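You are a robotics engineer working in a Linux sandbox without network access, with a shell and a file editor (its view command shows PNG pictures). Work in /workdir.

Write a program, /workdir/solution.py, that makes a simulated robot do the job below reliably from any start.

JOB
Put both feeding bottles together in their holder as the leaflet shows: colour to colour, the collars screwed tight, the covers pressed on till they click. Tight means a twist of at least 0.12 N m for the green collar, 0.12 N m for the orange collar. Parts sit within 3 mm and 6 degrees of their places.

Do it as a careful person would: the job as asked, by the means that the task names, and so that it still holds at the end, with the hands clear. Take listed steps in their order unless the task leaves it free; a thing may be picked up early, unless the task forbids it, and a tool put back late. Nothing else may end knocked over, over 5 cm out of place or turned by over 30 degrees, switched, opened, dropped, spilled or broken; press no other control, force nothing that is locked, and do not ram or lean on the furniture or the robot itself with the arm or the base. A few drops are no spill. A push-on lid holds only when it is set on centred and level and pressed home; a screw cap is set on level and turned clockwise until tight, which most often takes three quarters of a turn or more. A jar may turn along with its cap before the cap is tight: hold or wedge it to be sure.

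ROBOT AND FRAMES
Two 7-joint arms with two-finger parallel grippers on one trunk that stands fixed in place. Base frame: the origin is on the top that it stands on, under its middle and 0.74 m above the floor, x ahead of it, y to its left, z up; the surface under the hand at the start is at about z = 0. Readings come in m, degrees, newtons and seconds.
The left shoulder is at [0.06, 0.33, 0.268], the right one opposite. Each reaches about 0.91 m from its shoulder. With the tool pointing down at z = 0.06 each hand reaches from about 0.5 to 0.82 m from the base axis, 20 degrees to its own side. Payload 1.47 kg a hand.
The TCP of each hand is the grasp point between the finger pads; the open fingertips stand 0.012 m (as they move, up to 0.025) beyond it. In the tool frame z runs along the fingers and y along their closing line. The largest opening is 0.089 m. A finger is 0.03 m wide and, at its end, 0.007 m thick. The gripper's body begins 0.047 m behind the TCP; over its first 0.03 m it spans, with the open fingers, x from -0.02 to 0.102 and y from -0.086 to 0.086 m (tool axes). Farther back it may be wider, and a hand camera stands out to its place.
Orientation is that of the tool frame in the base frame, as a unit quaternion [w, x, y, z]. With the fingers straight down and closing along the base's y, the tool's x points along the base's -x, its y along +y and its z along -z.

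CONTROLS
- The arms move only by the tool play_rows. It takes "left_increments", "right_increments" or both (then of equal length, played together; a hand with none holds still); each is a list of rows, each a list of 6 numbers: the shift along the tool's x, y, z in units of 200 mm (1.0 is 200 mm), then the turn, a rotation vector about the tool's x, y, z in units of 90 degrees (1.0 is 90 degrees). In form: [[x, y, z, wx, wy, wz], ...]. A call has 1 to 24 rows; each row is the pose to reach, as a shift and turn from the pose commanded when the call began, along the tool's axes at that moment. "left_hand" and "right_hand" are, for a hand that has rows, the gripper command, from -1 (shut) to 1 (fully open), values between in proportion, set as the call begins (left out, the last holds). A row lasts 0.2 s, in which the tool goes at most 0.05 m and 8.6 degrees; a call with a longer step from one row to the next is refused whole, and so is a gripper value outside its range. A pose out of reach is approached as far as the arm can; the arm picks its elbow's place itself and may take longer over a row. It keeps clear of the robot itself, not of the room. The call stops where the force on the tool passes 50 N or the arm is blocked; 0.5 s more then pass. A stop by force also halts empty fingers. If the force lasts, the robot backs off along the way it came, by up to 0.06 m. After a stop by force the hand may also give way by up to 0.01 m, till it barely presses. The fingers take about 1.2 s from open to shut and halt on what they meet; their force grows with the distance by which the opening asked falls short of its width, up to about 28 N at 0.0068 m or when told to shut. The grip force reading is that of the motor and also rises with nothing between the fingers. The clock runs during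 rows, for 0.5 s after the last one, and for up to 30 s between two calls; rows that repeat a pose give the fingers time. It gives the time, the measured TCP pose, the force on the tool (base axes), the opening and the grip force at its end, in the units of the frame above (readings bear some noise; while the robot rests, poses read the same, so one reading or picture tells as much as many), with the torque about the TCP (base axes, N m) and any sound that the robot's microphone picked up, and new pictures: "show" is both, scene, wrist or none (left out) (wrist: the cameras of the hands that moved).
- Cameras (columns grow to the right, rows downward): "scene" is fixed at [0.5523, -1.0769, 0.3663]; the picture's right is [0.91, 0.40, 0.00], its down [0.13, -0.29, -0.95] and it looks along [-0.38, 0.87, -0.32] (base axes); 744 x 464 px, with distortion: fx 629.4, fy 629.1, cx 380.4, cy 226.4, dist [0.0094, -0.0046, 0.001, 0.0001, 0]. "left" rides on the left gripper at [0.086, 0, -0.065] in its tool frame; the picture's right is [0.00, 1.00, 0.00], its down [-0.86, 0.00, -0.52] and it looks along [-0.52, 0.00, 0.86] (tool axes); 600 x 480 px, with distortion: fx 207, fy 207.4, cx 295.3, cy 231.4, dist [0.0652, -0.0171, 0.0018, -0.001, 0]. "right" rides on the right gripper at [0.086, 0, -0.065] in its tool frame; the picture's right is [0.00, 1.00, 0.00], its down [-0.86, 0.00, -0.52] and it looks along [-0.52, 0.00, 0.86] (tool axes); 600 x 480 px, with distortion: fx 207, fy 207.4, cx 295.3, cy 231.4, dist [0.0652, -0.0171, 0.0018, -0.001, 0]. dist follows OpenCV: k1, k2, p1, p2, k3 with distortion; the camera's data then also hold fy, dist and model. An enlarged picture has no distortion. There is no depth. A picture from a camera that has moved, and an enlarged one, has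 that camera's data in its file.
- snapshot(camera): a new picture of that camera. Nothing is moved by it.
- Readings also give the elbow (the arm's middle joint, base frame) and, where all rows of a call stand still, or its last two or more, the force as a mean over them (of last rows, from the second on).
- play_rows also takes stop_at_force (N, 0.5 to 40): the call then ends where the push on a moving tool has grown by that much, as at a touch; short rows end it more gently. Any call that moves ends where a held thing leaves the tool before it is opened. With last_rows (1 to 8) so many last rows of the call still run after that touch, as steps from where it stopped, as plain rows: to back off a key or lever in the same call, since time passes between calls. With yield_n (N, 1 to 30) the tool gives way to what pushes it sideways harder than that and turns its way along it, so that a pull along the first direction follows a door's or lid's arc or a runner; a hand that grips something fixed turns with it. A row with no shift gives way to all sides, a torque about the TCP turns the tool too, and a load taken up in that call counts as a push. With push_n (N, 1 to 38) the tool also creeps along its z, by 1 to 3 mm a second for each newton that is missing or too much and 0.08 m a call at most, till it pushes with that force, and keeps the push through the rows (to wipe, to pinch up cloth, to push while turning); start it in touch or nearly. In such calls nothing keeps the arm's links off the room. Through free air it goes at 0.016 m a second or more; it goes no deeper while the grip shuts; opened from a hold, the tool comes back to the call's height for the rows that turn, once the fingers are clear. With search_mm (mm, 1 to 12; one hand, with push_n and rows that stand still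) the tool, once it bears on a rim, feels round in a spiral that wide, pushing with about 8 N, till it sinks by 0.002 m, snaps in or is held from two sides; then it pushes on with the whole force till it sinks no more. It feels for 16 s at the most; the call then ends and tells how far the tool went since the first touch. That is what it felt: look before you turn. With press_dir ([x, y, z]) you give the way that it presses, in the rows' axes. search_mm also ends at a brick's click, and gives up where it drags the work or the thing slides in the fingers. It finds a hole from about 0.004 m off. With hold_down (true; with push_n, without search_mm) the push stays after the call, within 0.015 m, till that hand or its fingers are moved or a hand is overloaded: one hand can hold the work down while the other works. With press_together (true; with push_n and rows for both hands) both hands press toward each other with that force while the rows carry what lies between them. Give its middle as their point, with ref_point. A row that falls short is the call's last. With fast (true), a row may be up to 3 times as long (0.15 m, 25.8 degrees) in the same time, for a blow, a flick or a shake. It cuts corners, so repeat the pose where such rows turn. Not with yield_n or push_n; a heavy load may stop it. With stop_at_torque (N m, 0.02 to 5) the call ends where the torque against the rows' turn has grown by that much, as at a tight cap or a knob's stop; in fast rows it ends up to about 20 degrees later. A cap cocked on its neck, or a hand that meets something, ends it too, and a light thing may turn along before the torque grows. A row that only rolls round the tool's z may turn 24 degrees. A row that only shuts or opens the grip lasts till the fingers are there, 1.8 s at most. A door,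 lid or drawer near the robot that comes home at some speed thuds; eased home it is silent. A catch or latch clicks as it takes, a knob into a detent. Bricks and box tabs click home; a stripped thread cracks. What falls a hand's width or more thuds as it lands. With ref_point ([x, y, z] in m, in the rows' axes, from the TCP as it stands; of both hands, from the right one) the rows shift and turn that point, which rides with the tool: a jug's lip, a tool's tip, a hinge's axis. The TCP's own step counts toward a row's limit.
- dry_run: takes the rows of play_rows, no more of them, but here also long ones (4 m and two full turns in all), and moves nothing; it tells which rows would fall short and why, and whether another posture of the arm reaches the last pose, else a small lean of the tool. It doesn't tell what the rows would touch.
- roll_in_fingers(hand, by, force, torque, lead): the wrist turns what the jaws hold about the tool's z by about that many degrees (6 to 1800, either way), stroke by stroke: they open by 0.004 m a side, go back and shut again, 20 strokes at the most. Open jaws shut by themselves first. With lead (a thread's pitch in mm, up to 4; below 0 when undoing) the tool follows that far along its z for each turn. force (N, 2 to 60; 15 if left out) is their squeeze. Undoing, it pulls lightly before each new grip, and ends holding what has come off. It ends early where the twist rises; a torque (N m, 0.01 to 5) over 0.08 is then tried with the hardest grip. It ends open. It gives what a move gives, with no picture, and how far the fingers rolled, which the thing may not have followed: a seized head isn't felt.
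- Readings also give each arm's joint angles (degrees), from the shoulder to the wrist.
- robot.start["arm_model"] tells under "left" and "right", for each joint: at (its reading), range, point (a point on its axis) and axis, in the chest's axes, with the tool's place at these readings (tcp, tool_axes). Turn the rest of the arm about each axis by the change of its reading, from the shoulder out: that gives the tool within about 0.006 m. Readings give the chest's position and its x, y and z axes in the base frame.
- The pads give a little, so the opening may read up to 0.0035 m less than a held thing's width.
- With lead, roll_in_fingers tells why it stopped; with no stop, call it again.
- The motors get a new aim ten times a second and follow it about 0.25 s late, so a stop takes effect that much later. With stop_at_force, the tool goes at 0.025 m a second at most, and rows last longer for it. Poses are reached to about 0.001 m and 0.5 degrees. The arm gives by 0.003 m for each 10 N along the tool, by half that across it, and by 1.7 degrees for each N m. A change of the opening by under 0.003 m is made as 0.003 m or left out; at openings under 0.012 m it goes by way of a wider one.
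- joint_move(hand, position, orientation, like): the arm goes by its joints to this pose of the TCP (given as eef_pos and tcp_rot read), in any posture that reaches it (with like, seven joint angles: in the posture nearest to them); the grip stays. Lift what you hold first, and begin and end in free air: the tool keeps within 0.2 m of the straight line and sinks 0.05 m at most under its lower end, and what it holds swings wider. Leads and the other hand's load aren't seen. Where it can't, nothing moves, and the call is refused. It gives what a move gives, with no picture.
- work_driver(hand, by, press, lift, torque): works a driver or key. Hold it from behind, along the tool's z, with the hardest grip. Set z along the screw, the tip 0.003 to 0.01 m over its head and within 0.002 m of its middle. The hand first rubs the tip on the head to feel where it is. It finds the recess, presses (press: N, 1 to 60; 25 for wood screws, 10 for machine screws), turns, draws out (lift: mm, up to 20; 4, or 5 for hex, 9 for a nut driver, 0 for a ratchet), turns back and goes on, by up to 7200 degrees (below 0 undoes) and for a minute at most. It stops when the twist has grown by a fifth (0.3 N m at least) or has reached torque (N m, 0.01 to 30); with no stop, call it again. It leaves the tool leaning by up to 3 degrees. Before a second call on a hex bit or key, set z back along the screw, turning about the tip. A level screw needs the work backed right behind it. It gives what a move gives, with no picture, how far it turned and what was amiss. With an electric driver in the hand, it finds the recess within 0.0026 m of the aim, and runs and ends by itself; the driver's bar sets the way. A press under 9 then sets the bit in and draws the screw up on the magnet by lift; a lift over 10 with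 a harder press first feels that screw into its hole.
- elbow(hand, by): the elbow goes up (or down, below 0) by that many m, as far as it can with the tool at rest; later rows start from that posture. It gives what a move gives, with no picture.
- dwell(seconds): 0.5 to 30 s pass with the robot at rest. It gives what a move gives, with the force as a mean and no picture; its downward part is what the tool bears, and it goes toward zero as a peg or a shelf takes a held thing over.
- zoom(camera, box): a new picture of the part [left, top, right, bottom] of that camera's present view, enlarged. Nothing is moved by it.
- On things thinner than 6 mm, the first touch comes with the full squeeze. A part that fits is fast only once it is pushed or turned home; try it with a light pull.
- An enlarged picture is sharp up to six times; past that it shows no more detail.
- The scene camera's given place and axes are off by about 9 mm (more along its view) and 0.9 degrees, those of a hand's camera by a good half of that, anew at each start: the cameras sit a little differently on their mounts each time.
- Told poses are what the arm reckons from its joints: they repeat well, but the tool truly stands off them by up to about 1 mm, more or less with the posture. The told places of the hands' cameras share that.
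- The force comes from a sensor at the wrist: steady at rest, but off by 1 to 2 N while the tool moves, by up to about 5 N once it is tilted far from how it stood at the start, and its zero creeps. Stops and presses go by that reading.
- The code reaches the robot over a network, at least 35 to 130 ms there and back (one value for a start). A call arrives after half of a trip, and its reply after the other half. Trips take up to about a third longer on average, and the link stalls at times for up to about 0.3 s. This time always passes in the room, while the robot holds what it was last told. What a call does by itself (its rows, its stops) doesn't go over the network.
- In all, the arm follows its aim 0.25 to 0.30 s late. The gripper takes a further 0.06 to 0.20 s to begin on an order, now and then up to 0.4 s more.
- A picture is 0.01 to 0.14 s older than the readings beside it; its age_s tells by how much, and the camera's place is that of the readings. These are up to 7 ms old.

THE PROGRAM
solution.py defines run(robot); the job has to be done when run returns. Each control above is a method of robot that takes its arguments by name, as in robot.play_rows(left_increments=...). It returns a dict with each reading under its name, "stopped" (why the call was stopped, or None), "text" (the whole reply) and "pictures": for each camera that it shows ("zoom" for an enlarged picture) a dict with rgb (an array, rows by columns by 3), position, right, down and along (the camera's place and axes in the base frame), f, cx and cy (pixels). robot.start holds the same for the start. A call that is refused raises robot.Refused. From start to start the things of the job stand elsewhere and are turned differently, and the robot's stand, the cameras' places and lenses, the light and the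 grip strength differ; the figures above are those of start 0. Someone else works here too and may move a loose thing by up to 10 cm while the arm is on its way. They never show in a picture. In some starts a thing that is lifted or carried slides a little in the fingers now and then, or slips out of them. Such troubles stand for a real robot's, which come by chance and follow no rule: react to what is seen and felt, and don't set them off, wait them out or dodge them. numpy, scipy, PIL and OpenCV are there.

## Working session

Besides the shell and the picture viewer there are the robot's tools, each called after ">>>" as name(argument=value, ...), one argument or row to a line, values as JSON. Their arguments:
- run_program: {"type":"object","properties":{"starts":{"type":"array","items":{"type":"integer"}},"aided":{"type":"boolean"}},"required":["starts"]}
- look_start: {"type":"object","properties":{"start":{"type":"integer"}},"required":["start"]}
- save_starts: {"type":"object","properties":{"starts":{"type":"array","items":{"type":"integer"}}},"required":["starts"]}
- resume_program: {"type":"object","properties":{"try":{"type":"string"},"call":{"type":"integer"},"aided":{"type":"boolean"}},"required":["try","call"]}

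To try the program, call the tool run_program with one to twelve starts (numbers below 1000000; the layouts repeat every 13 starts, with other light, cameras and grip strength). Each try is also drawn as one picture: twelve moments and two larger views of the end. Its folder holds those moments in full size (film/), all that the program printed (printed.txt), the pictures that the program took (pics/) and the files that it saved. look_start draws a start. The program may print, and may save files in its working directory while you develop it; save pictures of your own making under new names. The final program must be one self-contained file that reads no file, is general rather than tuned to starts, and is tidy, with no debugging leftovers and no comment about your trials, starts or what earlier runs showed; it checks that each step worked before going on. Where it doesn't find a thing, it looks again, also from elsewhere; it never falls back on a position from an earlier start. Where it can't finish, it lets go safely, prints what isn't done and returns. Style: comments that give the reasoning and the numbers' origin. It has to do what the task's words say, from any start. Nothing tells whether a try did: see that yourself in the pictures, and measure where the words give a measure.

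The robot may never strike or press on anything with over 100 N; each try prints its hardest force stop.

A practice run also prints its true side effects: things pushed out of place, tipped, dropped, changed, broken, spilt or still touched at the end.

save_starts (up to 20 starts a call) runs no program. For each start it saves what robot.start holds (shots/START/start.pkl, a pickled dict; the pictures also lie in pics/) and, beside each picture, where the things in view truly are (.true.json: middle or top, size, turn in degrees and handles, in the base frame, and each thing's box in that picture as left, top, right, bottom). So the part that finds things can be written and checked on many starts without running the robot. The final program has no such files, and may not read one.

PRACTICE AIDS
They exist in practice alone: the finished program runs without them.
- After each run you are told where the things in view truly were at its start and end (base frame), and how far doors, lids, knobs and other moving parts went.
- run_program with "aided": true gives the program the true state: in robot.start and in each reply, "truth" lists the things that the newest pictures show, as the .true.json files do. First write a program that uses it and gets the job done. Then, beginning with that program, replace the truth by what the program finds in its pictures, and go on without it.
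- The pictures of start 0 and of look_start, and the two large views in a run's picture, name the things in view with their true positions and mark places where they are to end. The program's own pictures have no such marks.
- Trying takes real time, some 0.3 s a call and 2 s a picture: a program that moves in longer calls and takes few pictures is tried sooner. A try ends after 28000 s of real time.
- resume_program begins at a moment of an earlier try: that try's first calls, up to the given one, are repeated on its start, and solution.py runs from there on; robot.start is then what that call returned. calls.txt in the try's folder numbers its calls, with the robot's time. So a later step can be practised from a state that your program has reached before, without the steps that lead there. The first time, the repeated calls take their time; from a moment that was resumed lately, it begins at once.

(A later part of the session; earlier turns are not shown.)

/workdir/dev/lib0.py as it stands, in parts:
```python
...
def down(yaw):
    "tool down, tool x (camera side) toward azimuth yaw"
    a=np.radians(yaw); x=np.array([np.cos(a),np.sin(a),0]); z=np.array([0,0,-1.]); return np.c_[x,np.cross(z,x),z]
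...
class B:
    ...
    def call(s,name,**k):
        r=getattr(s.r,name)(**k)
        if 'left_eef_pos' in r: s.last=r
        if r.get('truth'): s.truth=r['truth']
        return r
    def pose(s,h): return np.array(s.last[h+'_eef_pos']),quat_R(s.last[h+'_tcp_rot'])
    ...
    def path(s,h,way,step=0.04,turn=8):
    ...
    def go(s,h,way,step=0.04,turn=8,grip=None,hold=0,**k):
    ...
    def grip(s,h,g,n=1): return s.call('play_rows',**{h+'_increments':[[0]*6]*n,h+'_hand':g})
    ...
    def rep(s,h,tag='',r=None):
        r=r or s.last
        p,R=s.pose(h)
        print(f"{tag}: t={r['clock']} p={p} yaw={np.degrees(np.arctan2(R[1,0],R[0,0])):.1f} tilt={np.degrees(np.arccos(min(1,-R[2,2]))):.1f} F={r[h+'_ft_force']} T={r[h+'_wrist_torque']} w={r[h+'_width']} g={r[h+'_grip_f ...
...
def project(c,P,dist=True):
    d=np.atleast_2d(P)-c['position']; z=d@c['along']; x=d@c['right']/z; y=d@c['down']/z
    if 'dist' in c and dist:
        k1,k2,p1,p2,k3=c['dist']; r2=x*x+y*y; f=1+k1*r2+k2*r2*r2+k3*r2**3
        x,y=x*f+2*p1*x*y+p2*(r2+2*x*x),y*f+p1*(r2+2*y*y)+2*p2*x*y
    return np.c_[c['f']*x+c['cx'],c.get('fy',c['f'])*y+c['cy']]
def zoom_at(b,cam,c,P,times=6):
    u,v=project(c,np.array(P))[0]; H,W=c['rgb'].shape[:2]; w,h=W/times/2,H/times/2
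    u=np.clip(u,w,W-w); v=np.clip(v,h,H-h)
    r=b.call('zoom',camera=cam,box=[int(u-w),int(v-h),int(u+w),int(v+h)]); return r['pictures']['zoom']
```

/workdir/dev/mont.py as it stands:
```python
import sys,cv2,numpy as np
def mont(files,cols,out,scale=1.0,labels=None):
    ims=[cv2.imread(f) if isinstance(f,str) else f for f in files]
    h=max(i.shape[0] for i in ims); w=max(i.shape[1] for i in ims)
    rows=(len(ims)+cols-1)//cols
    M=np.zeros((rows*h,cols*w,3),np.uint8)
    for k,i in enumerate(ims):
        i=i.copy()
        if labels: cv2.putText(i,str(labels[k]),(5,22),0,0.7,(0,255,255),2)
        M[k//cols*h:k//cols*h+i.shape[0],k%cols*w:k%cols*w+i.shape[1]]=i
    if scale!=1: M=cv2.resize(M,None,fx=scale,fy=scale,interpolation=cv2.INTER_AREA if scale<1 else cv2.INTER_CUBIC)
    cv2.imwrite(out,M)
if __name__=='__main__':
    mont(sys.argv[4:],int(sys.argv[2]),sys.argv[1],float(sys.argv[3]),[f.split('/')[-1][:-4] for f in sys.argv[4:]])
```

>>> run_program(
  starts=[3],
  aided=true,
)

```text
start 3: the program ran to its end; ended at 15 s after 18 calls; force stops 0; side effects: none; picture: runs/005_start3/film.png
truly, at the start (base frame, m): bottle holder middle [0.221, -0.289, 0.017], turned -42.0 degrees; green feeding bottle middle [0.283, -0.13, 0.056], turned -53.0 degrees; vent tube middle [0.338, -0.194, 0.059], turned -56.0 degrees; teat middle [0.141, -0.13, 0.021], turned -14.0 degrees; orange feeding bottle middle [0.463, -0.355, 0.056], turned -83.0 degrees; vent tube middle [0.377, -0.252, 0.059], turned -56.0 degrees; teat middle [0.292, -0.52, 0.021], turned -25.0 degrees; green collar middle [0.016, -0.169, 0.011], turned 26.0 degrees; green teat cover middle [0.163, -0.049, 0.023], turned 46.0 degrees; orange collar middle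 [0.387, -0.59, 0.011], turned 32.0 degrees; orange teat cover middle [0.477, -0.511, 0.023], turned 69.0 degrees; feeding bottle leaflet middle [0.54, -0.14, 0.133], turned -51.0 degrees; drying stand middle [0.358, -0.223, 0.022], turned -56.0 degrees
truly, at the end (base frame, m): bottle holder middle [0.221, -0.289, 0.017], turned -42.0 degrees; green feeding bottle middle [0.283, -0.13, 0.056], turned -53.0 degrees; vent tube middle [0.338, -0.194, 0.059], turned -56.0 degrees; orange feeding bottle middle [0.463, -0.355, 0.056], turned -83.0 degrees; vent tube middle [0.377, -0.252, 0.059], turned -56.0 degrees; teat middle [0.292, -0.52, 0.021], turned -25.0 degrees; green collar middle [0.016, -0.169, 0.011], turned 26.0 degrees; green teat cover middle [0.163, -0.049, 0.023], turned 46.0 degrees; orange collar middle [0.387, -0.59, 0.011], turned 32.0 degrees; orange teat cover middle [0.477, -0.511, 0.023], turned 69.0 degrees; drying stand middle [0.358, -0.223, 0.022], turned -56.0 degrees; tea set leaflet middle [0.257, 0.54, 0.133], turned 135.0 degrees; feeding bottle leaflet middle [0.54, -0.14, 0.133], turned -51.0 degrees
: t=3.5 p=[0.3494 0.3004 0.3997] yaw=179.9 tilt=0.2 F=[0.3, 0.2, 0.4] T=[-0.02, 0.05, -0.01] w=0.0887 g=0.1 q=[27.4, -35.4, -13.6, 118.9, -7.7, 95.6, -164.6] stop=None ["left joints allow a turn about the tool's z of: [90.0, -360.0]"]
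: t=6.7 p=[ 0.2581 -0.2524  0.1567] yaw=-90.0 tilt=0.1 F=[0.8, -0.7, -0.4] T=[0.09, 0.11, 0.0] w=0.0887 g=0.0 q=[-8.8, -60.4, 29.9, 168.4, 27.4, 70.5, 87.3] stop=None ["right joints allow a turn about the tool's z of: [80.0, -350.0]"]
: t=9.3 p=[ 0.4637 -0.3151  0.1627] yaw=-90.0 tilt=0.2 F=[0.5, -0.1, 0.0] T=[0.01, 0.07, 0.0] w=0.0887 g=0.0 q=[-30.6, -8.8, 32.1, 136.5, 6.0, 51.4, 87.4] stop=None ["right joints allow a turn about the tool's z of: [90.0, -260.0]"]
: t=11.4 p=[ 0.3759 -0.2116  0.1584] yaw=-90.0 tilt=0.1 F=[0.4, 0.4, 0.0] T=[-0.06, 0.06, 0.0] w=0.0887 g=0.1 q=[-21.0, -26.5, 40.4, 148.6, 20.8, 54.1, 93.8] stop=None ["right joints allow a turn about the tool's z of: [110.0, -290.0]"]
: t=15.2 p=[ 0.3881 -0.5514  0.0723] yaw=-89.8 tilt=0.2 F=[0.5, -0.3, 0.2] T=[0.03, 0.05, 0.0] w=0.0887 g=0.1 q=[-39.5, 2.1, 5.5, 143.8, -0.1, 34.0, 55.9] stop=None ["right joints allow a turn about the tool's z of: [120.0, -230.0]"]
end
```

```bash
cd /workdir; ls runs/005_start3/pics/*.png | xargs -n1 basename | tr '\n' ' '; python3 dev/mont.py out/m1.png 3 0.8 runs/005_start3/pics/00[1-7]_zoom.png;  python3 dev/mont.py out/m2.png 4 0.8 $(ls runs/005_start3/pics/*.png | tail -10)
```

```text
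000_left.png 000_right.png 000_scene.png 001_zoom.png 002_zoom.png 003_zoom.png 004_zoom.png 005_zoom.png 006_zoom.png 007_zoom.png 009_right.png 011_zoom.png 012_zoom.png 013_zoom.png 014_right.png 015_zoom.png 016_right.png 017_zoom.png 018_right.png 020_zoom.png 
```

View /workdir/out/m1.png

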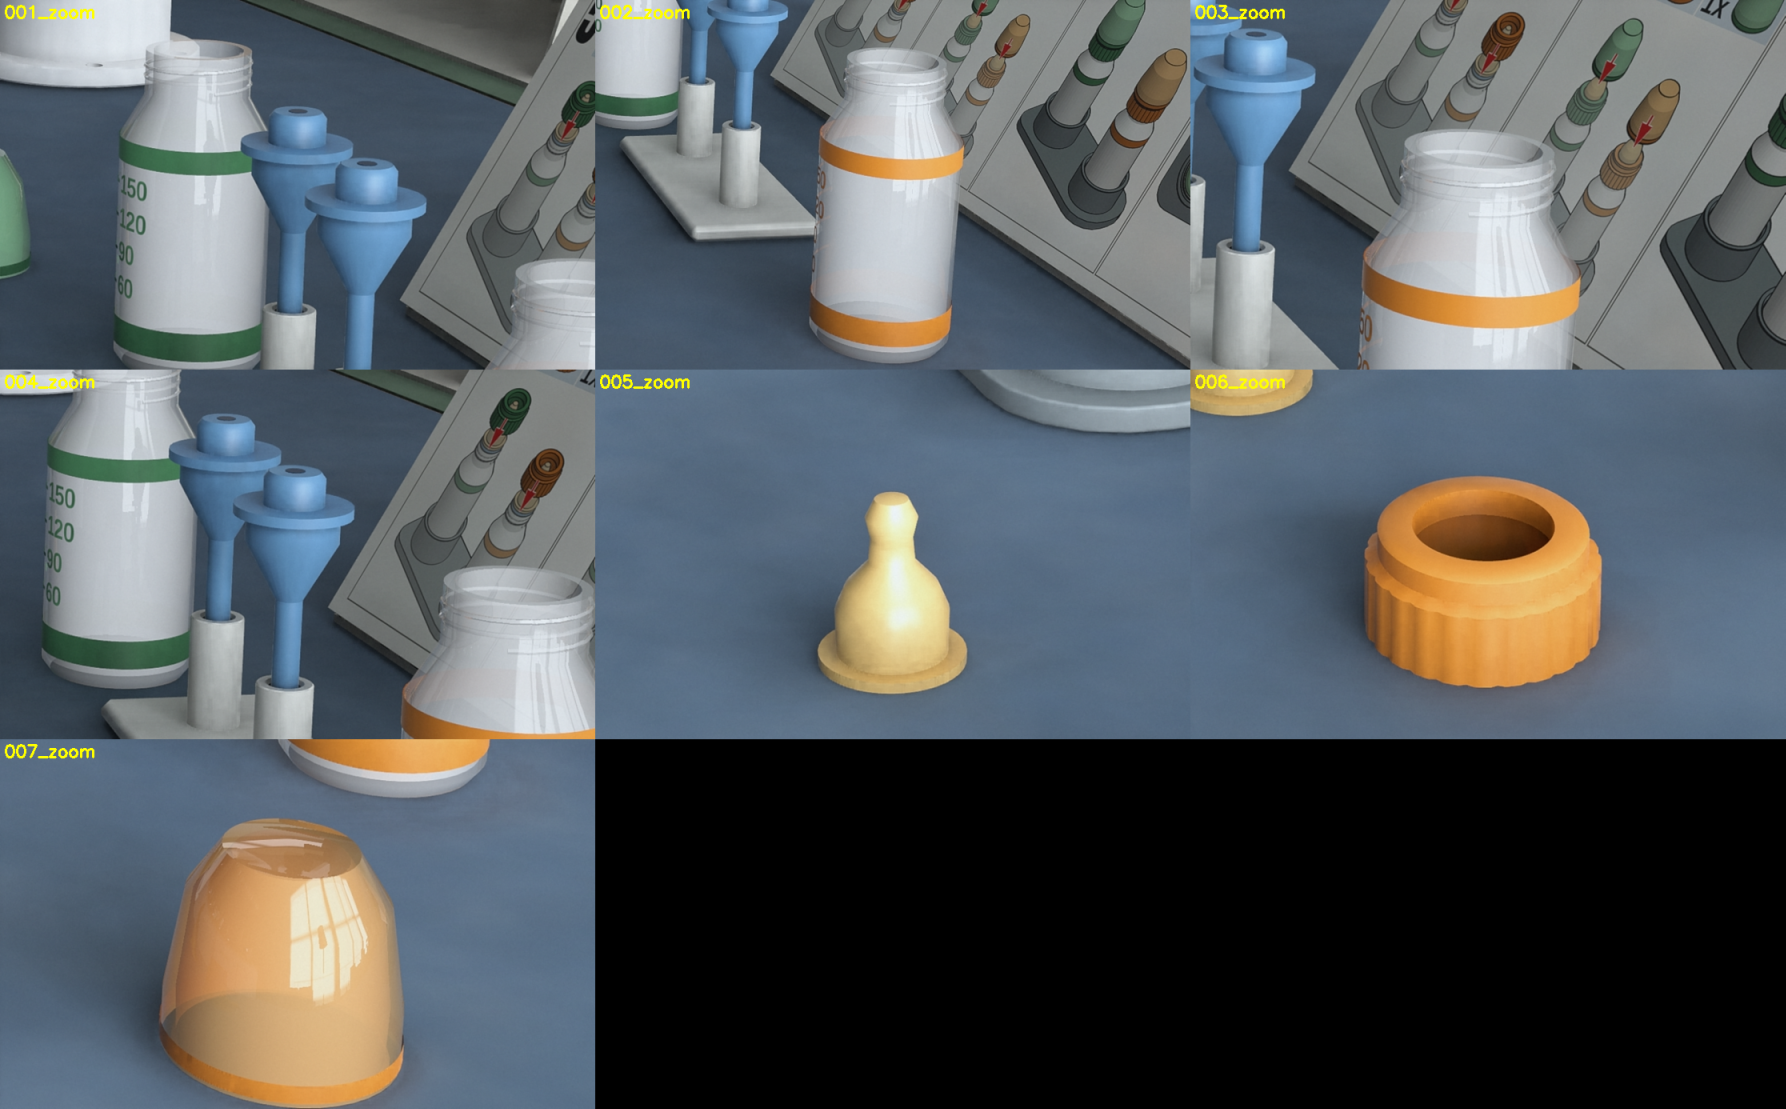

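View /workdir/out/m2.png

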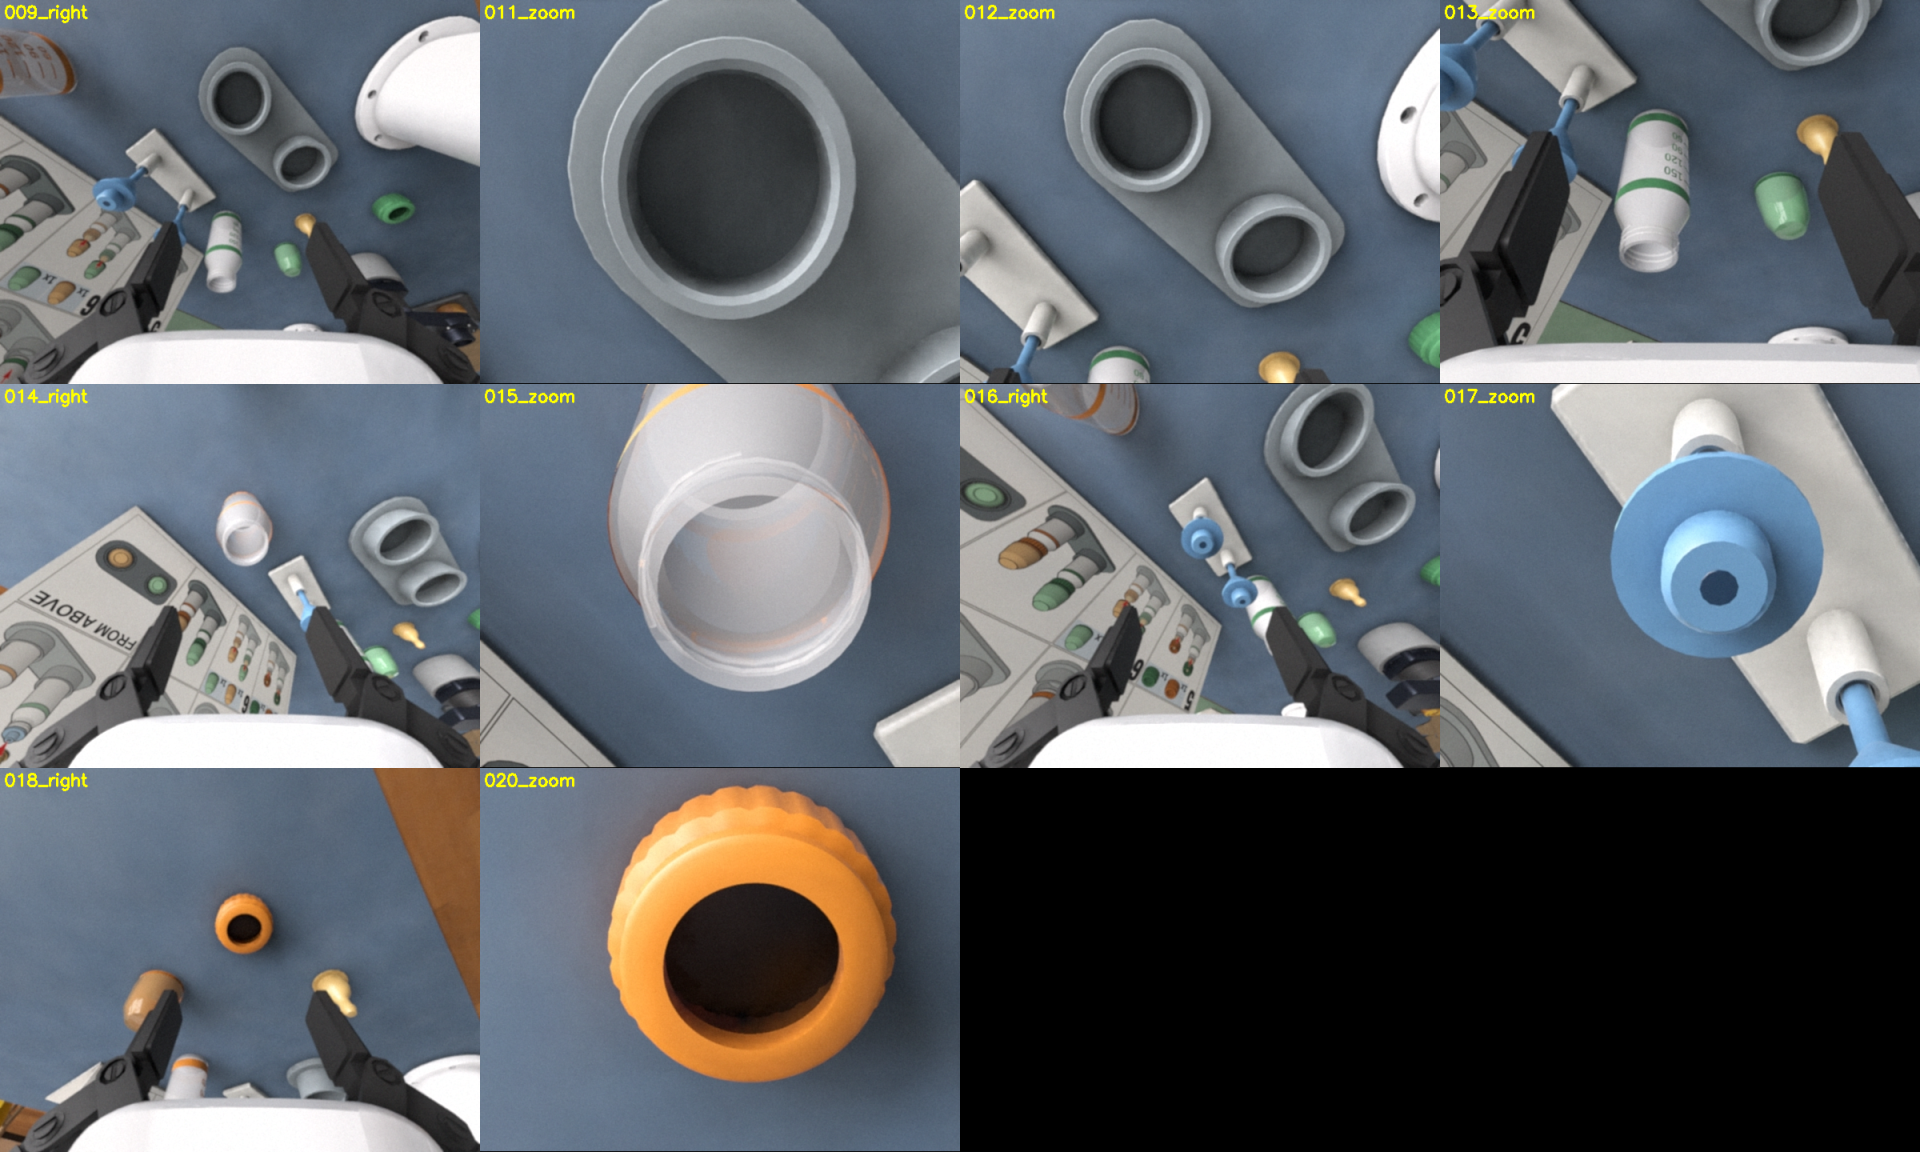

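```bash
cd /workdir; cat > dev/pics.py <<'E'
import json,cv2,numpy as np
def load(path):
    c=json.load(open(path[:-4]+'.json'))
    for k in('position','right','down','along','dist'):
        if k in c: c[k]=np.array(c[k],float)
    c['rgb']=cv2.imread(path)[:,:,::-1].copy(); return c
E
cat > dev/side.py <<'E'
import sys; sys.path.insert(0,'/workdir/dev')
from pics import *; from lib0 import *; from mont import mont
from scipy.optimize import least_squares
def ray(c,uv):
    d=c['along']+c['right']*(uv[0]-c['cx'])/c['f']+c['down']*(uv[1]-c['cy'])/c['f']; return d/np.linalg.norm(d)
def side(path,p,ref,z0,z1,half=0.03,s=12000):
    "ref: (left px,right px, z) of a circle's extremes to anchor the axis"
    c=load(path); p=np.array([*p,ref[2]])
    d=ray(c,ref[0])+ray(c,ref[1]); d/=np.linalg.norm(d)
    q=c['position']+d*((p-c['position'])@d); q[2]-=ref[2]
    n=d*[1,1,0]; n/=np.linalg.norm(n); e=np.array([n[1],-n[0],0])
    X,Z=np.meshgrid(np.arange(-half,half,1/s),np.arange(z1,z0,-1/s))
    P=q+X.reshape(-1,1)*e+Z.reshape(-1,1)*[0,0,1]
    uv=project(c,P).astype(np.float32).reshape(*X.shape,2)
    im=cv2.remap(c['rgb'][:,:,::-1].copy(),uv[...,0],uv[...,1],cv2.INTER_CUBIC)
    for x in np.arange(-0.025,0.0251,0.005):
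        u=int((x+half)*s); im[::4,u]=(0,0,255); cv2.putText(im,f'{x*1000:.0f}',(u-8,12),0,0.4,(0,255,255))
    for z in np.arange(np.ceil(z0/0.005)*0.005,z1,0.005):
        v=int((z1-z)*s)
        if v<len(im): im[v,::4]=(0,0,255); cv2.putText(im,f'{z*1000:.0f}',(0,v+4),0,0.4,(0,255,255))
    print(path,'elev',np.degrees(np.arcsin(-d[2])))
    return im
D='runs/005_start3/pics/'
m=lambda x,y,col,row:((x-col*595.2)/0.8,(y-row*369.6)/0.8)
ims=[side(D+'005_zoom.png',(0.292,-0.52),(m(818,654,1,1),m(967,656,1,1),0.0015),-0.012,0.048),
side(D+'006_zoom.png',(0.387,-0.59),(m(1378,527,2,1),m(1589,537,2,1),0.021),-0.016,0.044),
side(D+'007_zoom.png',(0.477,-0.511),(m(160,1027,0,2),m(403,1063,0,2),0.002),-0.008,0.055),
side(D+'004_zoom.png',(0.377,-0.252),(m(233,509,0,1),m(354,515,0,1),0.0995),0.055,0.115),
side(D+'003_zoom.png',(0.463,-0.355),(m(1404,145,2,0),m(1548,151,2,0),0.112),0.06,0.12),
side(D+'002_zoom.png',(0.463,-0.355),(m(847,61,1,0),m(944,65,1,0),0.112),-0.012,0.048)]
mont(ims,3,'out/m1.png',0.9)
E
python3 dev/side.py
```

```text
runs/005_start3/pics/005_zoom.png elev 26.66272751810683
runs/005_start3/pics/006_zoom.png elev 29.46227673355061
runs/005_start3/pics/007_zoom.png elev 28.96697043118525
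runs/005_start3/pics/004_zoom.png elev 14.759923052141252
runs/005_start3/pics/003_zoom.png elev 15.856249136736881
runs/005_start3/pics/002_zoom.png elev 15.936199348764987
```

View /workdir/out/m1.png

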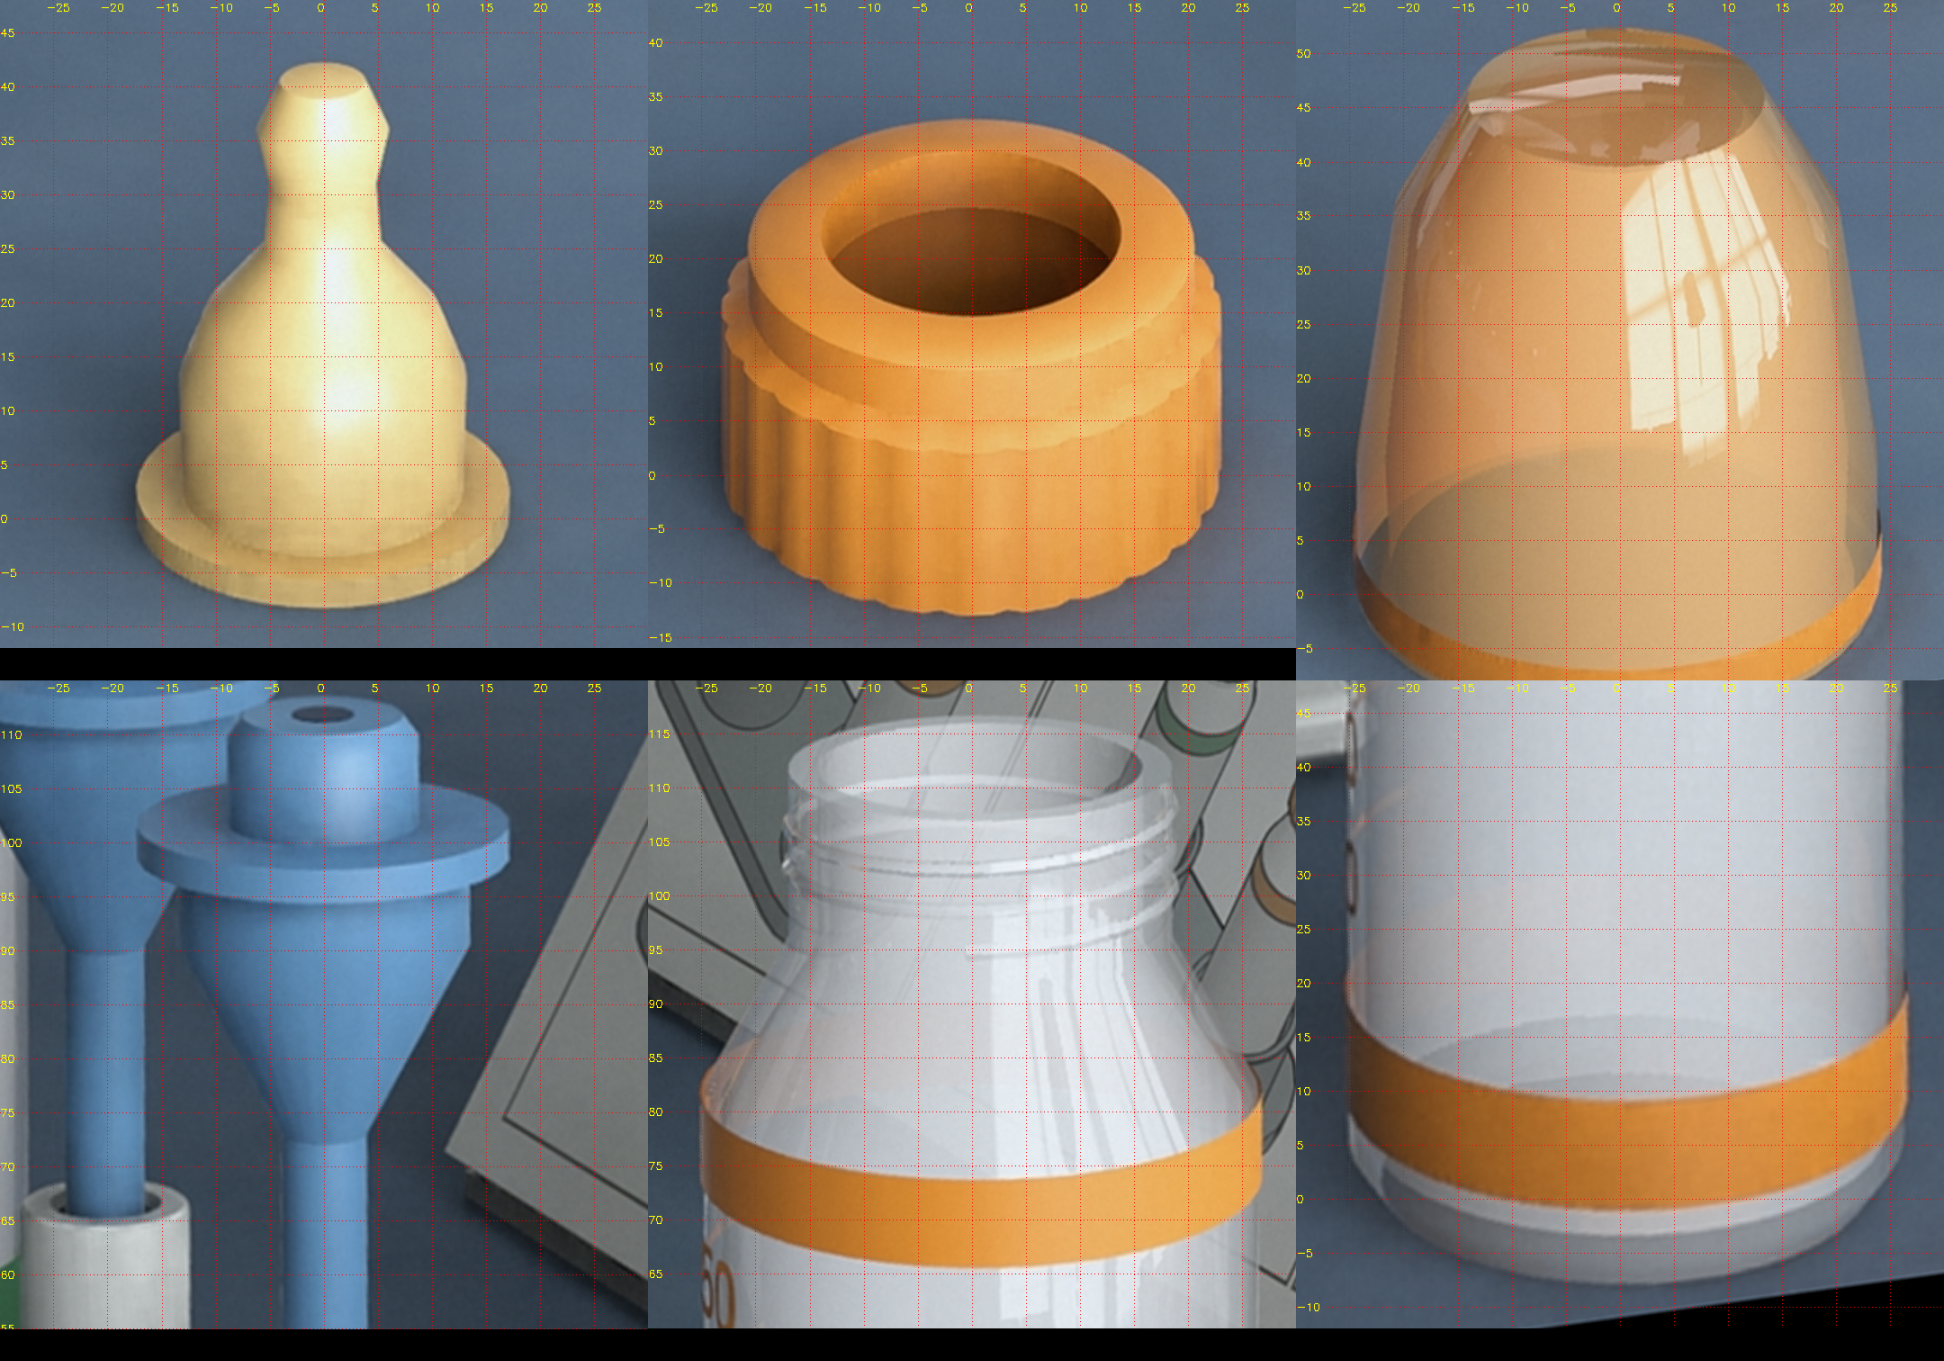

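```bash
cd /workdir
cat > dev/e3.py <<'E'
def run(robot):
    b=B(robot); T=list(b.truth); h='right'
    get=lambda n:np.array(min([t for t in T if t['name']==n],key=lambda t:t['centre'][1])['centre'])*[1,1,0]
    b.go('left',[([0.35,0.0,0.40],None),([0.35,0.3,0.40],None)])
    H=[t for t in T if t['name']=='bottle holder'][0]
    a=np.radians(H['yaw']); u=np.array([np.cos(a),np.sin(a),0]); s=np.array(H['centre'])*[1,1,0]+0.05*u
    R=down(-90); Z=np.array([0,0,1.]); G=lambda w:w/0.0445-1
    def look(P,times=3):
        c=b.call('snapshot',camera=h)['pictures'][h]; zoom_at(b,h,c,P,times)
    def tr(n):
        b.call('snapshot',camera='scene'); print('   truth',[(t['name'],t['centre'],t['yaw'],t['tilt'],t['foot_top_z']) for t in b.truth if np.linalg.norm(np.array(t['centre'])[:2]-s[:2])<0.03])
    def pick(n,z,w,hi):
        p=get(n); p0=b.pose(h)[0]
        b.go(h,[(p0*[1,1,0]+hi*Z,R),(p+hi*Z,R),(p+(z+0.06)*Z,R)],grip=G(w),hold=2)
        b.go(h,[(p+z*Z,R)],step=0.02,hold=2); b.rep(h,'at '+n)
        b.grip(h,-1); b.rep(h,'grip '+n)
        b.go(h,[(p+(z+0.05)*Z,R)],step=0.02); b.go(h,[(p+hi*Z,R),(s+hi*Z,R)],hold=2); b.rep(h,'carried '+n)
        look(b.pose(h)[0]-0.02*Z,2.5)
    def put(n,z,f=8):
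        b.go(h,[(s+(z+0.035)*Z,R)],step=0.02,hold=2); b.rep(h,'over '+n)
        b.go(h,[(s+(z-0.01)*Z,R)],step=0.004,stop_at_force=f); b.rep(h,'put '+n)
    def leave(n,w):
        b.grip(h,G(w)); b.rep(h,'open'); p=b.pose(h)[0]
        b.go(h,[(p*[1,1,0]+0.21*Z,R)],step=0.02); tr(n); look(s+0.12*Z)
    pick('orange feeding bottle',0.078,0.08,0.21); put('bottle',0.078+0.008); leave('bottle',0.075)
    pick('vent tube',0.1255,0.05,0.26); put('vent',0.1255-0.096+0.120); leave('vent',0.05)
    pick('teat',0.029,0.055,0.22); put('teat',0.029+0.123); leave('teat',0.05)
    pick('orange collar',0.026,0.075,0.22); put('collar',0.026+0.110)
    print('end')
E
cat dev/lib0.py dev/e3.py > solution.py
```

```text
(no output)
```

>>> run_program(
  starts=[1],
  aided=true,
)

```text
start 1: the program ran to its end; ended at 73 s after 52 calls; force stops 0; side effects: wj collar orange is still touched; picture: runs/006_start1/film.png
truly, at the start (base frame, m): bottle holder middle [0.248, -0.311, 0.017], turned -31.0 degrees; green feeding bottle middle [0.279, -0.12, 0.056], turned -61.0 degrees; vent tube middle [0.372, -0.203, 0.059], turned -57.0 degrees; teat middle [0.111, -0.173, 0.021], turned -55.0 degrees; orange feeding bottle middle [0.437, -0.434, 0.056], turned -44.0 degrees; vent tube middle [0.411, -0.261, 0.059], turned -57.0 degrees; teat middle [0.247, -0.487, 0.021], turned -78.0 degrees; green collar middle [0.017, -0.119, 0.011], turned 68.0 degrees; green teat cover middle [0.173, -0.112, 0.023], turned 51.0 degrees; orange collar middle [0.355, -0.527, 0.011], turned 43.0 degrees; orange teat cover middle [0.533, -0.492, 0.023], turned 82.0 degrees; feeding bottle leaflet middle [0.458, -0.049, 0.133], turned -47.0 degrees; drying stand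 middle [0.391, -0.232, 0.022], turned -57.0 degrees
truly, at the end (base frame, m): bottle holder middle [0.247, -0.311, 0.017], turned -31.0 degrees; green feeding bottle middle [0.279, -0.12, 0.056], turned -61.0 degrees; vent tube middle [0.372, -0.203, 0.059], turned -57.0 degrees; teat middle [0.111, -0.173, 0.021], turned -55.0 degrees; orange feeding bottle middle [0.295, -0.339, 0.064], turned -45.0 degrees; vent tube middle [0.295, -0.339, 0.082], turned -55.0 degrees; teat middle [0.286, -0.334, 0.145], turned -78.0 degrees; green collar middle [0.017, -0.119, 0.011], turned 68.0 degrees; green teat cover middle [0.173, -0.112, 0.023], turned 51.0 degrees; orange collar middle [0.292, -0.337, 0.155], turned 43.0 degrees; orange teat cover middle [0.533, -0.492, 0.023], turned 82.0 degrees; drying stand middle [0.391, -0.232, 0.022], turned -57.0 degrees; feeding bottle leaflet middle [0.458, -0.049, 0.133], turned -47.0 degrees; tea set leaflet middle [0.257, 0.54, 0.133], turned 135.0 degrees
7.5 q=[-26.0, -52.3, 24.3, 166.0, 21.1, 64.8, 70.3] stop=stopped in row 10 (right hand): the force on the tool changed by as much as was asked; the commanded pose now lies on the row's line, as far along as the tool got ["right joints allow a turn about the tool's z of: [120.0, -330.0]", "stopped in row 10 (right hand): the force on the tool changed by as much as was asked; the commanded pose now lies on the row's line, as far along as the tool got"]
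open: t=56.8 p=[ 0.2909 -0.3371  0.1612] yaw=-90.0 tilt=0.3 F=[-0.4, 0.2, 0.2] T=[-0.03, -0.05, 0.0] w=0.0504 g=0.0 q=[-26.3, -51.7, 24.2, 165.6, 20.8, 65.3, 70.1] stop=None ["right joints allow a turn about the tool's z of: [120.0, -330.0]"]
   truth [('orange feeding bottle', [0.294, -0.339, 0.064], -45.0, 0, [0.008, 0.12]), ('vent tube', [0.295, -0.339, 0.083], -55.0, 0, [0.032, 0.133]), ('teat', [0.285, -0.334, 0.148], -78.0, 24, [0.119, 0.177])]
at orange collar: t=63.2 p=[ 0.355  -0.5272  0.026 ] yaw=-89.8 tilt=0.0 F=[-0.1, 0.1, 0.6] T=[-0.02, -0.01, 0.01] w=0.0751 g=0.2 q=[-41.7, 4.0, 7.7, 152.8, -1.3, 23.3, 57.0] stop=None ["right joints allow a turn about the tool's z of: [120.0, -230.0]"]
grip orange collar: t=65.4 p=[ 0.355  -0.5272  0.0261] yaw=-90.2 tilt=0.0 F=[0.2, 0.2, 0.7] T=[-0.02, 0.04, 0.0] w=0.0456 g=27.1 q=[-41.6, 4.0, 7.6, 152.8, -1.2, 23.3, 57.2] stop=None ["right joints allow a turn about the tool's z of: [120.0, -230.0]"]
carried orange collar: t=69.6 p=[ 0.2907 -0.3375  0.2199] yaw=-90.2 tilt=0.0 F=[0.3, 0.1, 0.4] T=[-0.01, 0.06, 0.0] w=0.0456 g=27.4 q=[-27.5, -54.8, 20.5, 157.6, 17.2, 76.0, 70.5] stop=None ["right joints allow a turn about the tool's z of: [120.0, -340.0]"]
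over collar: t=71.5 p=[ 0.2915 -0.337   0.1721] yaw=-89.5 tilt=0.0 F=[-0.3, 0.5, 4.0] T=[0.01, 0.06, 0.01] w=0.0456 g=26.7 q=[-26.1, -52.4, 23.2, 164.2, 19.8, 67.2, 70.2] stop=None ["right joints allow a turn about the tool's z of: [120.0, -330.0]"]
put collar: t=72.8 p=[ 0.2922 -0.3362  0.1703] yaw=-89.7 tilt=0.0 F=[-1.0, 0.7, 4.5] T=[-0.01, 0.04, 0.0] w=0.0456 g=26.9 q=[-25.9, -52.1, 23.4, 164.4, 20.0, 66.7, 70.3] stop=stopped in row 4 (right hand): the force on the tool changed by as much as was asked; the commanded pose now lies on the row's line, as far along as the tool got ["right joints allow a turn about the tool's z of: [120.0, -330.0]", "stopped in row 4 (right hand): the force on the tool changed by as much as was asked; the commanded pose now lies on the row's line, as far along as the tool got"]
end
```

```bash
cd /workdir; D=$(ls -d runs/* | tail -1); cut -c1-330 $D/printed.txt | sed 's/\["right joints.*//'; tail -3 $D/calls.txt; python3 dev/mont.py out/m1.png 4 0.75 $D/pics/*zoom.png
```

```text
at orange feeding bottle: t=9.3 p=[ 0.4366 -0.4343  0.0779] yaw=-89.9 tilt=0.2 F=[-0.1, 0.2, 0.0] T=[-0.03, -0.02, 0.01] w=0.08 g=0.1 q=[-38.9, 0.5, 23.4, 144.5, -0.2, 35.2, 74.6] stop=None 
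grip orange feeding bottle: t=11.5 p=[ 0.4367 -0.4344  0.0781] yaw=-89.9 tilt=0.2 F=[0.0, 0.1, 0.2] T=[-0.01, 0.01, 0.01] w=0.0504 g=26.8 q=[-38.9, 0.5, 23.4, 144.5, -0.2, 35.2, 74.6] stop=None 
carried orange feeding bottle: t=15.3 p=[ 0.2917 -0.3365  0.2095] yaw=-90.4 tilt=0.1 F=[0.1, 0.1, -0.1] T=[-0.03, 0.02, 0.01] w=0.0504 g=27.0 q=[-27.2, -54.2, 21.2, 158.9, 17.8, 74.2, 71.0] stop=None 
over bottle: t=17.5 p=[ 0.2907 -0.3366  0.1211] yaw=-89.8 tilt=0.0 F=[0.0, 0.1, -0.2] T=[-0.02, 0.0, 0.0] w=0.0504 g=27.6 q=[-25.4, -47.3, 27.5, 170.4, 24.2, 55.9, 69.8] stop=None 
put bottle: t=19.4 p=[ 0.2924 -0.3369  0.1085] yaw=-89.8 tilt=0.7 F=[1.0, -1.1, -0.1] T=[-0.08, -0.09, 0.01] w=0.0504 g=27.7 q=[-25.0, -45.2, 28.7, 171.7, 25.2, 52.0, 69.9] stop=stopped in row 6 (right hand): the force on the tool changed by as much as was asked; the commanded pose now lies on the row's line, as far along as the
open: t=20.9 p=[ 0.2912 -0.3365  0.1087] yaw=-89.8 tilt=0.3 F=[0.0, 0.1, 0.2] T=[-0.02, 0.0, 0.01] w=0.0744 g=0.1 q=[-25.3, -44.8, 28.6, 171.3, 25.0, 52.6, 69.9] stop=None 
   truth [('orange feeding bottle', [0.294, -0.339, 0.064], -45.0, 0, [0.008, 0.12])]
at vent tube: t=27.4 p=[ 0.4107 -0.261   0.1253] yaw=-90.5 tilt=0.1 F=[-0.1, 0.0, 0.2] T=[-0.01, 0.0, 0.0] w=0.0496 g=0.0 q=[-34.4, -17.5, 45.8, 148.1, 17.7, 45.6, 88.0] stop=None 
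grip vent tube: t=29.1 p=[ 0.4107 -0.261   0.1253] yaw=-90.5 tilt=0.1 F=[0.0, 0.1, 0.2] T=[-0.01, 0.01, 0.0] w=0.0168 g=27.6 q=[-34.4, -17.5, 45.8, 148.1, 17.7, 45.6, 88.0] stop=None 
carried vent tube: t=32.7 p=[ 0.2913 -0.3368  0.2595] yaw=-90.0 tilt=0.2 F=[0.3, 0.4, -0.1] T=[-0.06, 0.05, 0.0] w=0.0168 g=28.0 q=[-28.3, -54.6, 18.9, 151.1, 15.2, 82.3, 70.8] stop=None 
over vent: t=34.8 p=[ 0.2907 -0.3376  0.1852] yaw=-90.0 tilt=0.2 F=[0.1, 0.0, 0.0] T=[0.0, 0.01, 0.0] w=0.0168 g=27.9 q=[-27.2, -53.8, 23.1, 162.5, 19.5, 70.1, 70.0] stop=None 
put vent: t=37.8 p=[ 0.2918 -0.3357  0.1501] yaw=-90.0 tilt=0.5 F=[0.5, -0.3, 1.4] T=[-0.02, -0.05, 0.0] w=0.0168 g=28.4 q=[-25.9, -51.2, 25.7, 167.2, 22.1, 62.5, 70.4] stop=stopped in row 12 (right hand): the force on the tool changed by as much as was asked; the commanded pose now lies on the row's line, as far along as the to
open: t=39.2 p=[ 0.2908 -0.3364  0.1497] yaw=-90.0 tilt=0.1 F=[-0.1, 0.0, 0.0] T=[0.0, -0.02, 0.0] w=0.0499 g=0.0 q=[-26.0, -51.0, 25.2, 167.2, 22.0, 62.7, 70.0] stop=None 
   truth [('orange feeding bottle', [0.294, -0.339, 0.064], -45.0, 0, [0.008, 0.12]), ('vent tube', [0.294, -0.339, 0.083], -55.0, 0, [0.032, 0.133])]
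at teat: t=45.6 p=[ 0.2473 -0.4869  0.0284] yaw=-90.0 tilt=0.3 F=[0.2, 0.2, 0.4] T=[-0.03, 0.03, 0.01] w=0.0548 g=0.1 q=[-40.5, -16.1, 0.6, 174.1, 0.8, 22.2, 49.3] stop=None 
grip teat: t=47.3 p=[ 0.2475 -0.4869  0.0284] yaw=-90.0 tilt=0.1 F=[0.0, 0.3, 0.3] T=[-0.04, 0.02, 0.0] w=0.018 g=28.3 q=[-40.6, -16.2, 0.8, 174.4, 0.6, 21.7, 49.6] stop=None 
carried teat: t=51.1 p=[ 0.2908 -0.3382  0.2205] yaw=-90.0 tilt=0.1 F=[0.1, 0.1, 0.0] T=[-0.02, 0.02, 0.01] w=0.018 g=27.6 q=[-28.0, -54.9, 20.6, 157.4, 17.4, 76.2, 70.0] stop=None 
over teat: t=52.8 p=[ 0.2908 -0.3363  0.187 ] yaw=-90.0 tilt=0.1 F=[0.1, 0.1, 0.3] T=[-0.02, 0.01, 0.0] w=0.018 g=27.8 q=[-26.8, -53.9, 22.7, 162.4, 19.4, 70.4, 70.2] stop=None 
put teat: t=55.4 p=[ 0.2916 -0.3365  0.1613] yaw=-90.0 tilt=0.6 F=[0.0, 0.1, 0.7] T=[-0.04, -0.02, 0.0] w=0.018 g=27.5 q=[-26.0, -52.3, 24.3, 166.0, 21.1, 64.8, 70.3] stop=stopped in row 10 (right hand): the force on the tool changed by as much as was asked; the commanded pose now lies on the row's line, as far along as the tool
open: t=56.8 p=[ 0.2909 -0.3371  0.1612] yaw=-90.0 tilt=0.3 F=[-0.4, 0.2, 0.2] T=[-0.03, -0.05, 0.0] w=0.0504 g=0.0 q=[-26.3, -51.7, 24.2, 165.6, 20.8, 65.3, 70.1] stop=None 
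   truth [('orange feeding bottle', [0.294, -0.339, 0.064], -45.0, 0, [0.008, 0.12]), ('vent tube', [0.295, -0.339, 0.083], -55.0, 0, [0.032, 0.133]), ('teat', [0.285, -0.334, 0.148], -78.0, 24, [0.119, 0.177])]
at orange collar: t=63.2 p=[ 0.355  -0.5272  0.026 ] yaw=-89.8 tilt=0.0 F=[-0.1, 0.1, 0.6] T=[-0.02, -0.01, 0.01] w=0.0751 g=0.2 q=[-41.7, 4.0, 7.7, 152.8, -1.3, 23.3, 57.0] stop=None 
grip orange collar: t=65.4 p=[ 0.355  -0.5272  0.0261] yaw=-90.2 tilt=0.0 F=[0.2, 0.2, 0.7] T=[-0.02, 0.04, 0.0] w=0.0456 g=27.1 q=[-41.6, 4.0, 7.6, 152.8, -1.2, 23.3, 57.2] stop=None 
carried orange collar: t=69.6 p=[ 0.2907 -0.3375  0.2199] yaw=-90.2 tilt=0.0 F=[0.3, 0.1, 0.4] T=[-0.01, 0.06, 0.0] w=0.0456 g=27.4 q=[-27.5, -54.8, 20.5, 157.6, 17.2, 76.0, 70.5] stop=None 
over collar: t=71.5 p=[ 0.2915 -0.337   0.1721] yaw=-89.5 tilt=0.0 F=[-0.3, 0.5, 4.0] T=[0.01, 0.06, 0.01] w=0.0456 g=26.7 q=[-26.1, -52.4, 23.2, 164.2, 19.8, 67.2, 70.2] stop=None 
put collar: t=72.8 p=[ 0.2922 -0.3362  0.1703] yaw=-89.7 tilt=0.0 F=[-1.0, 0.7, 4.5] T=[-0.01, 0.04, 0.0] w=0.0456 g=26.9 q=[-25.9, -52.1, 23.4, 164.4, 20.0, 66.7, 70.3] stop=stopped in row 4 (right hand): the force on the tool changed by as much as was asked; the commanded pose now lies on the row's line, as far along as the to
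end
50 69.8 s zoom
51 71.5 s play_rows
52 72.8 s play_rows
```

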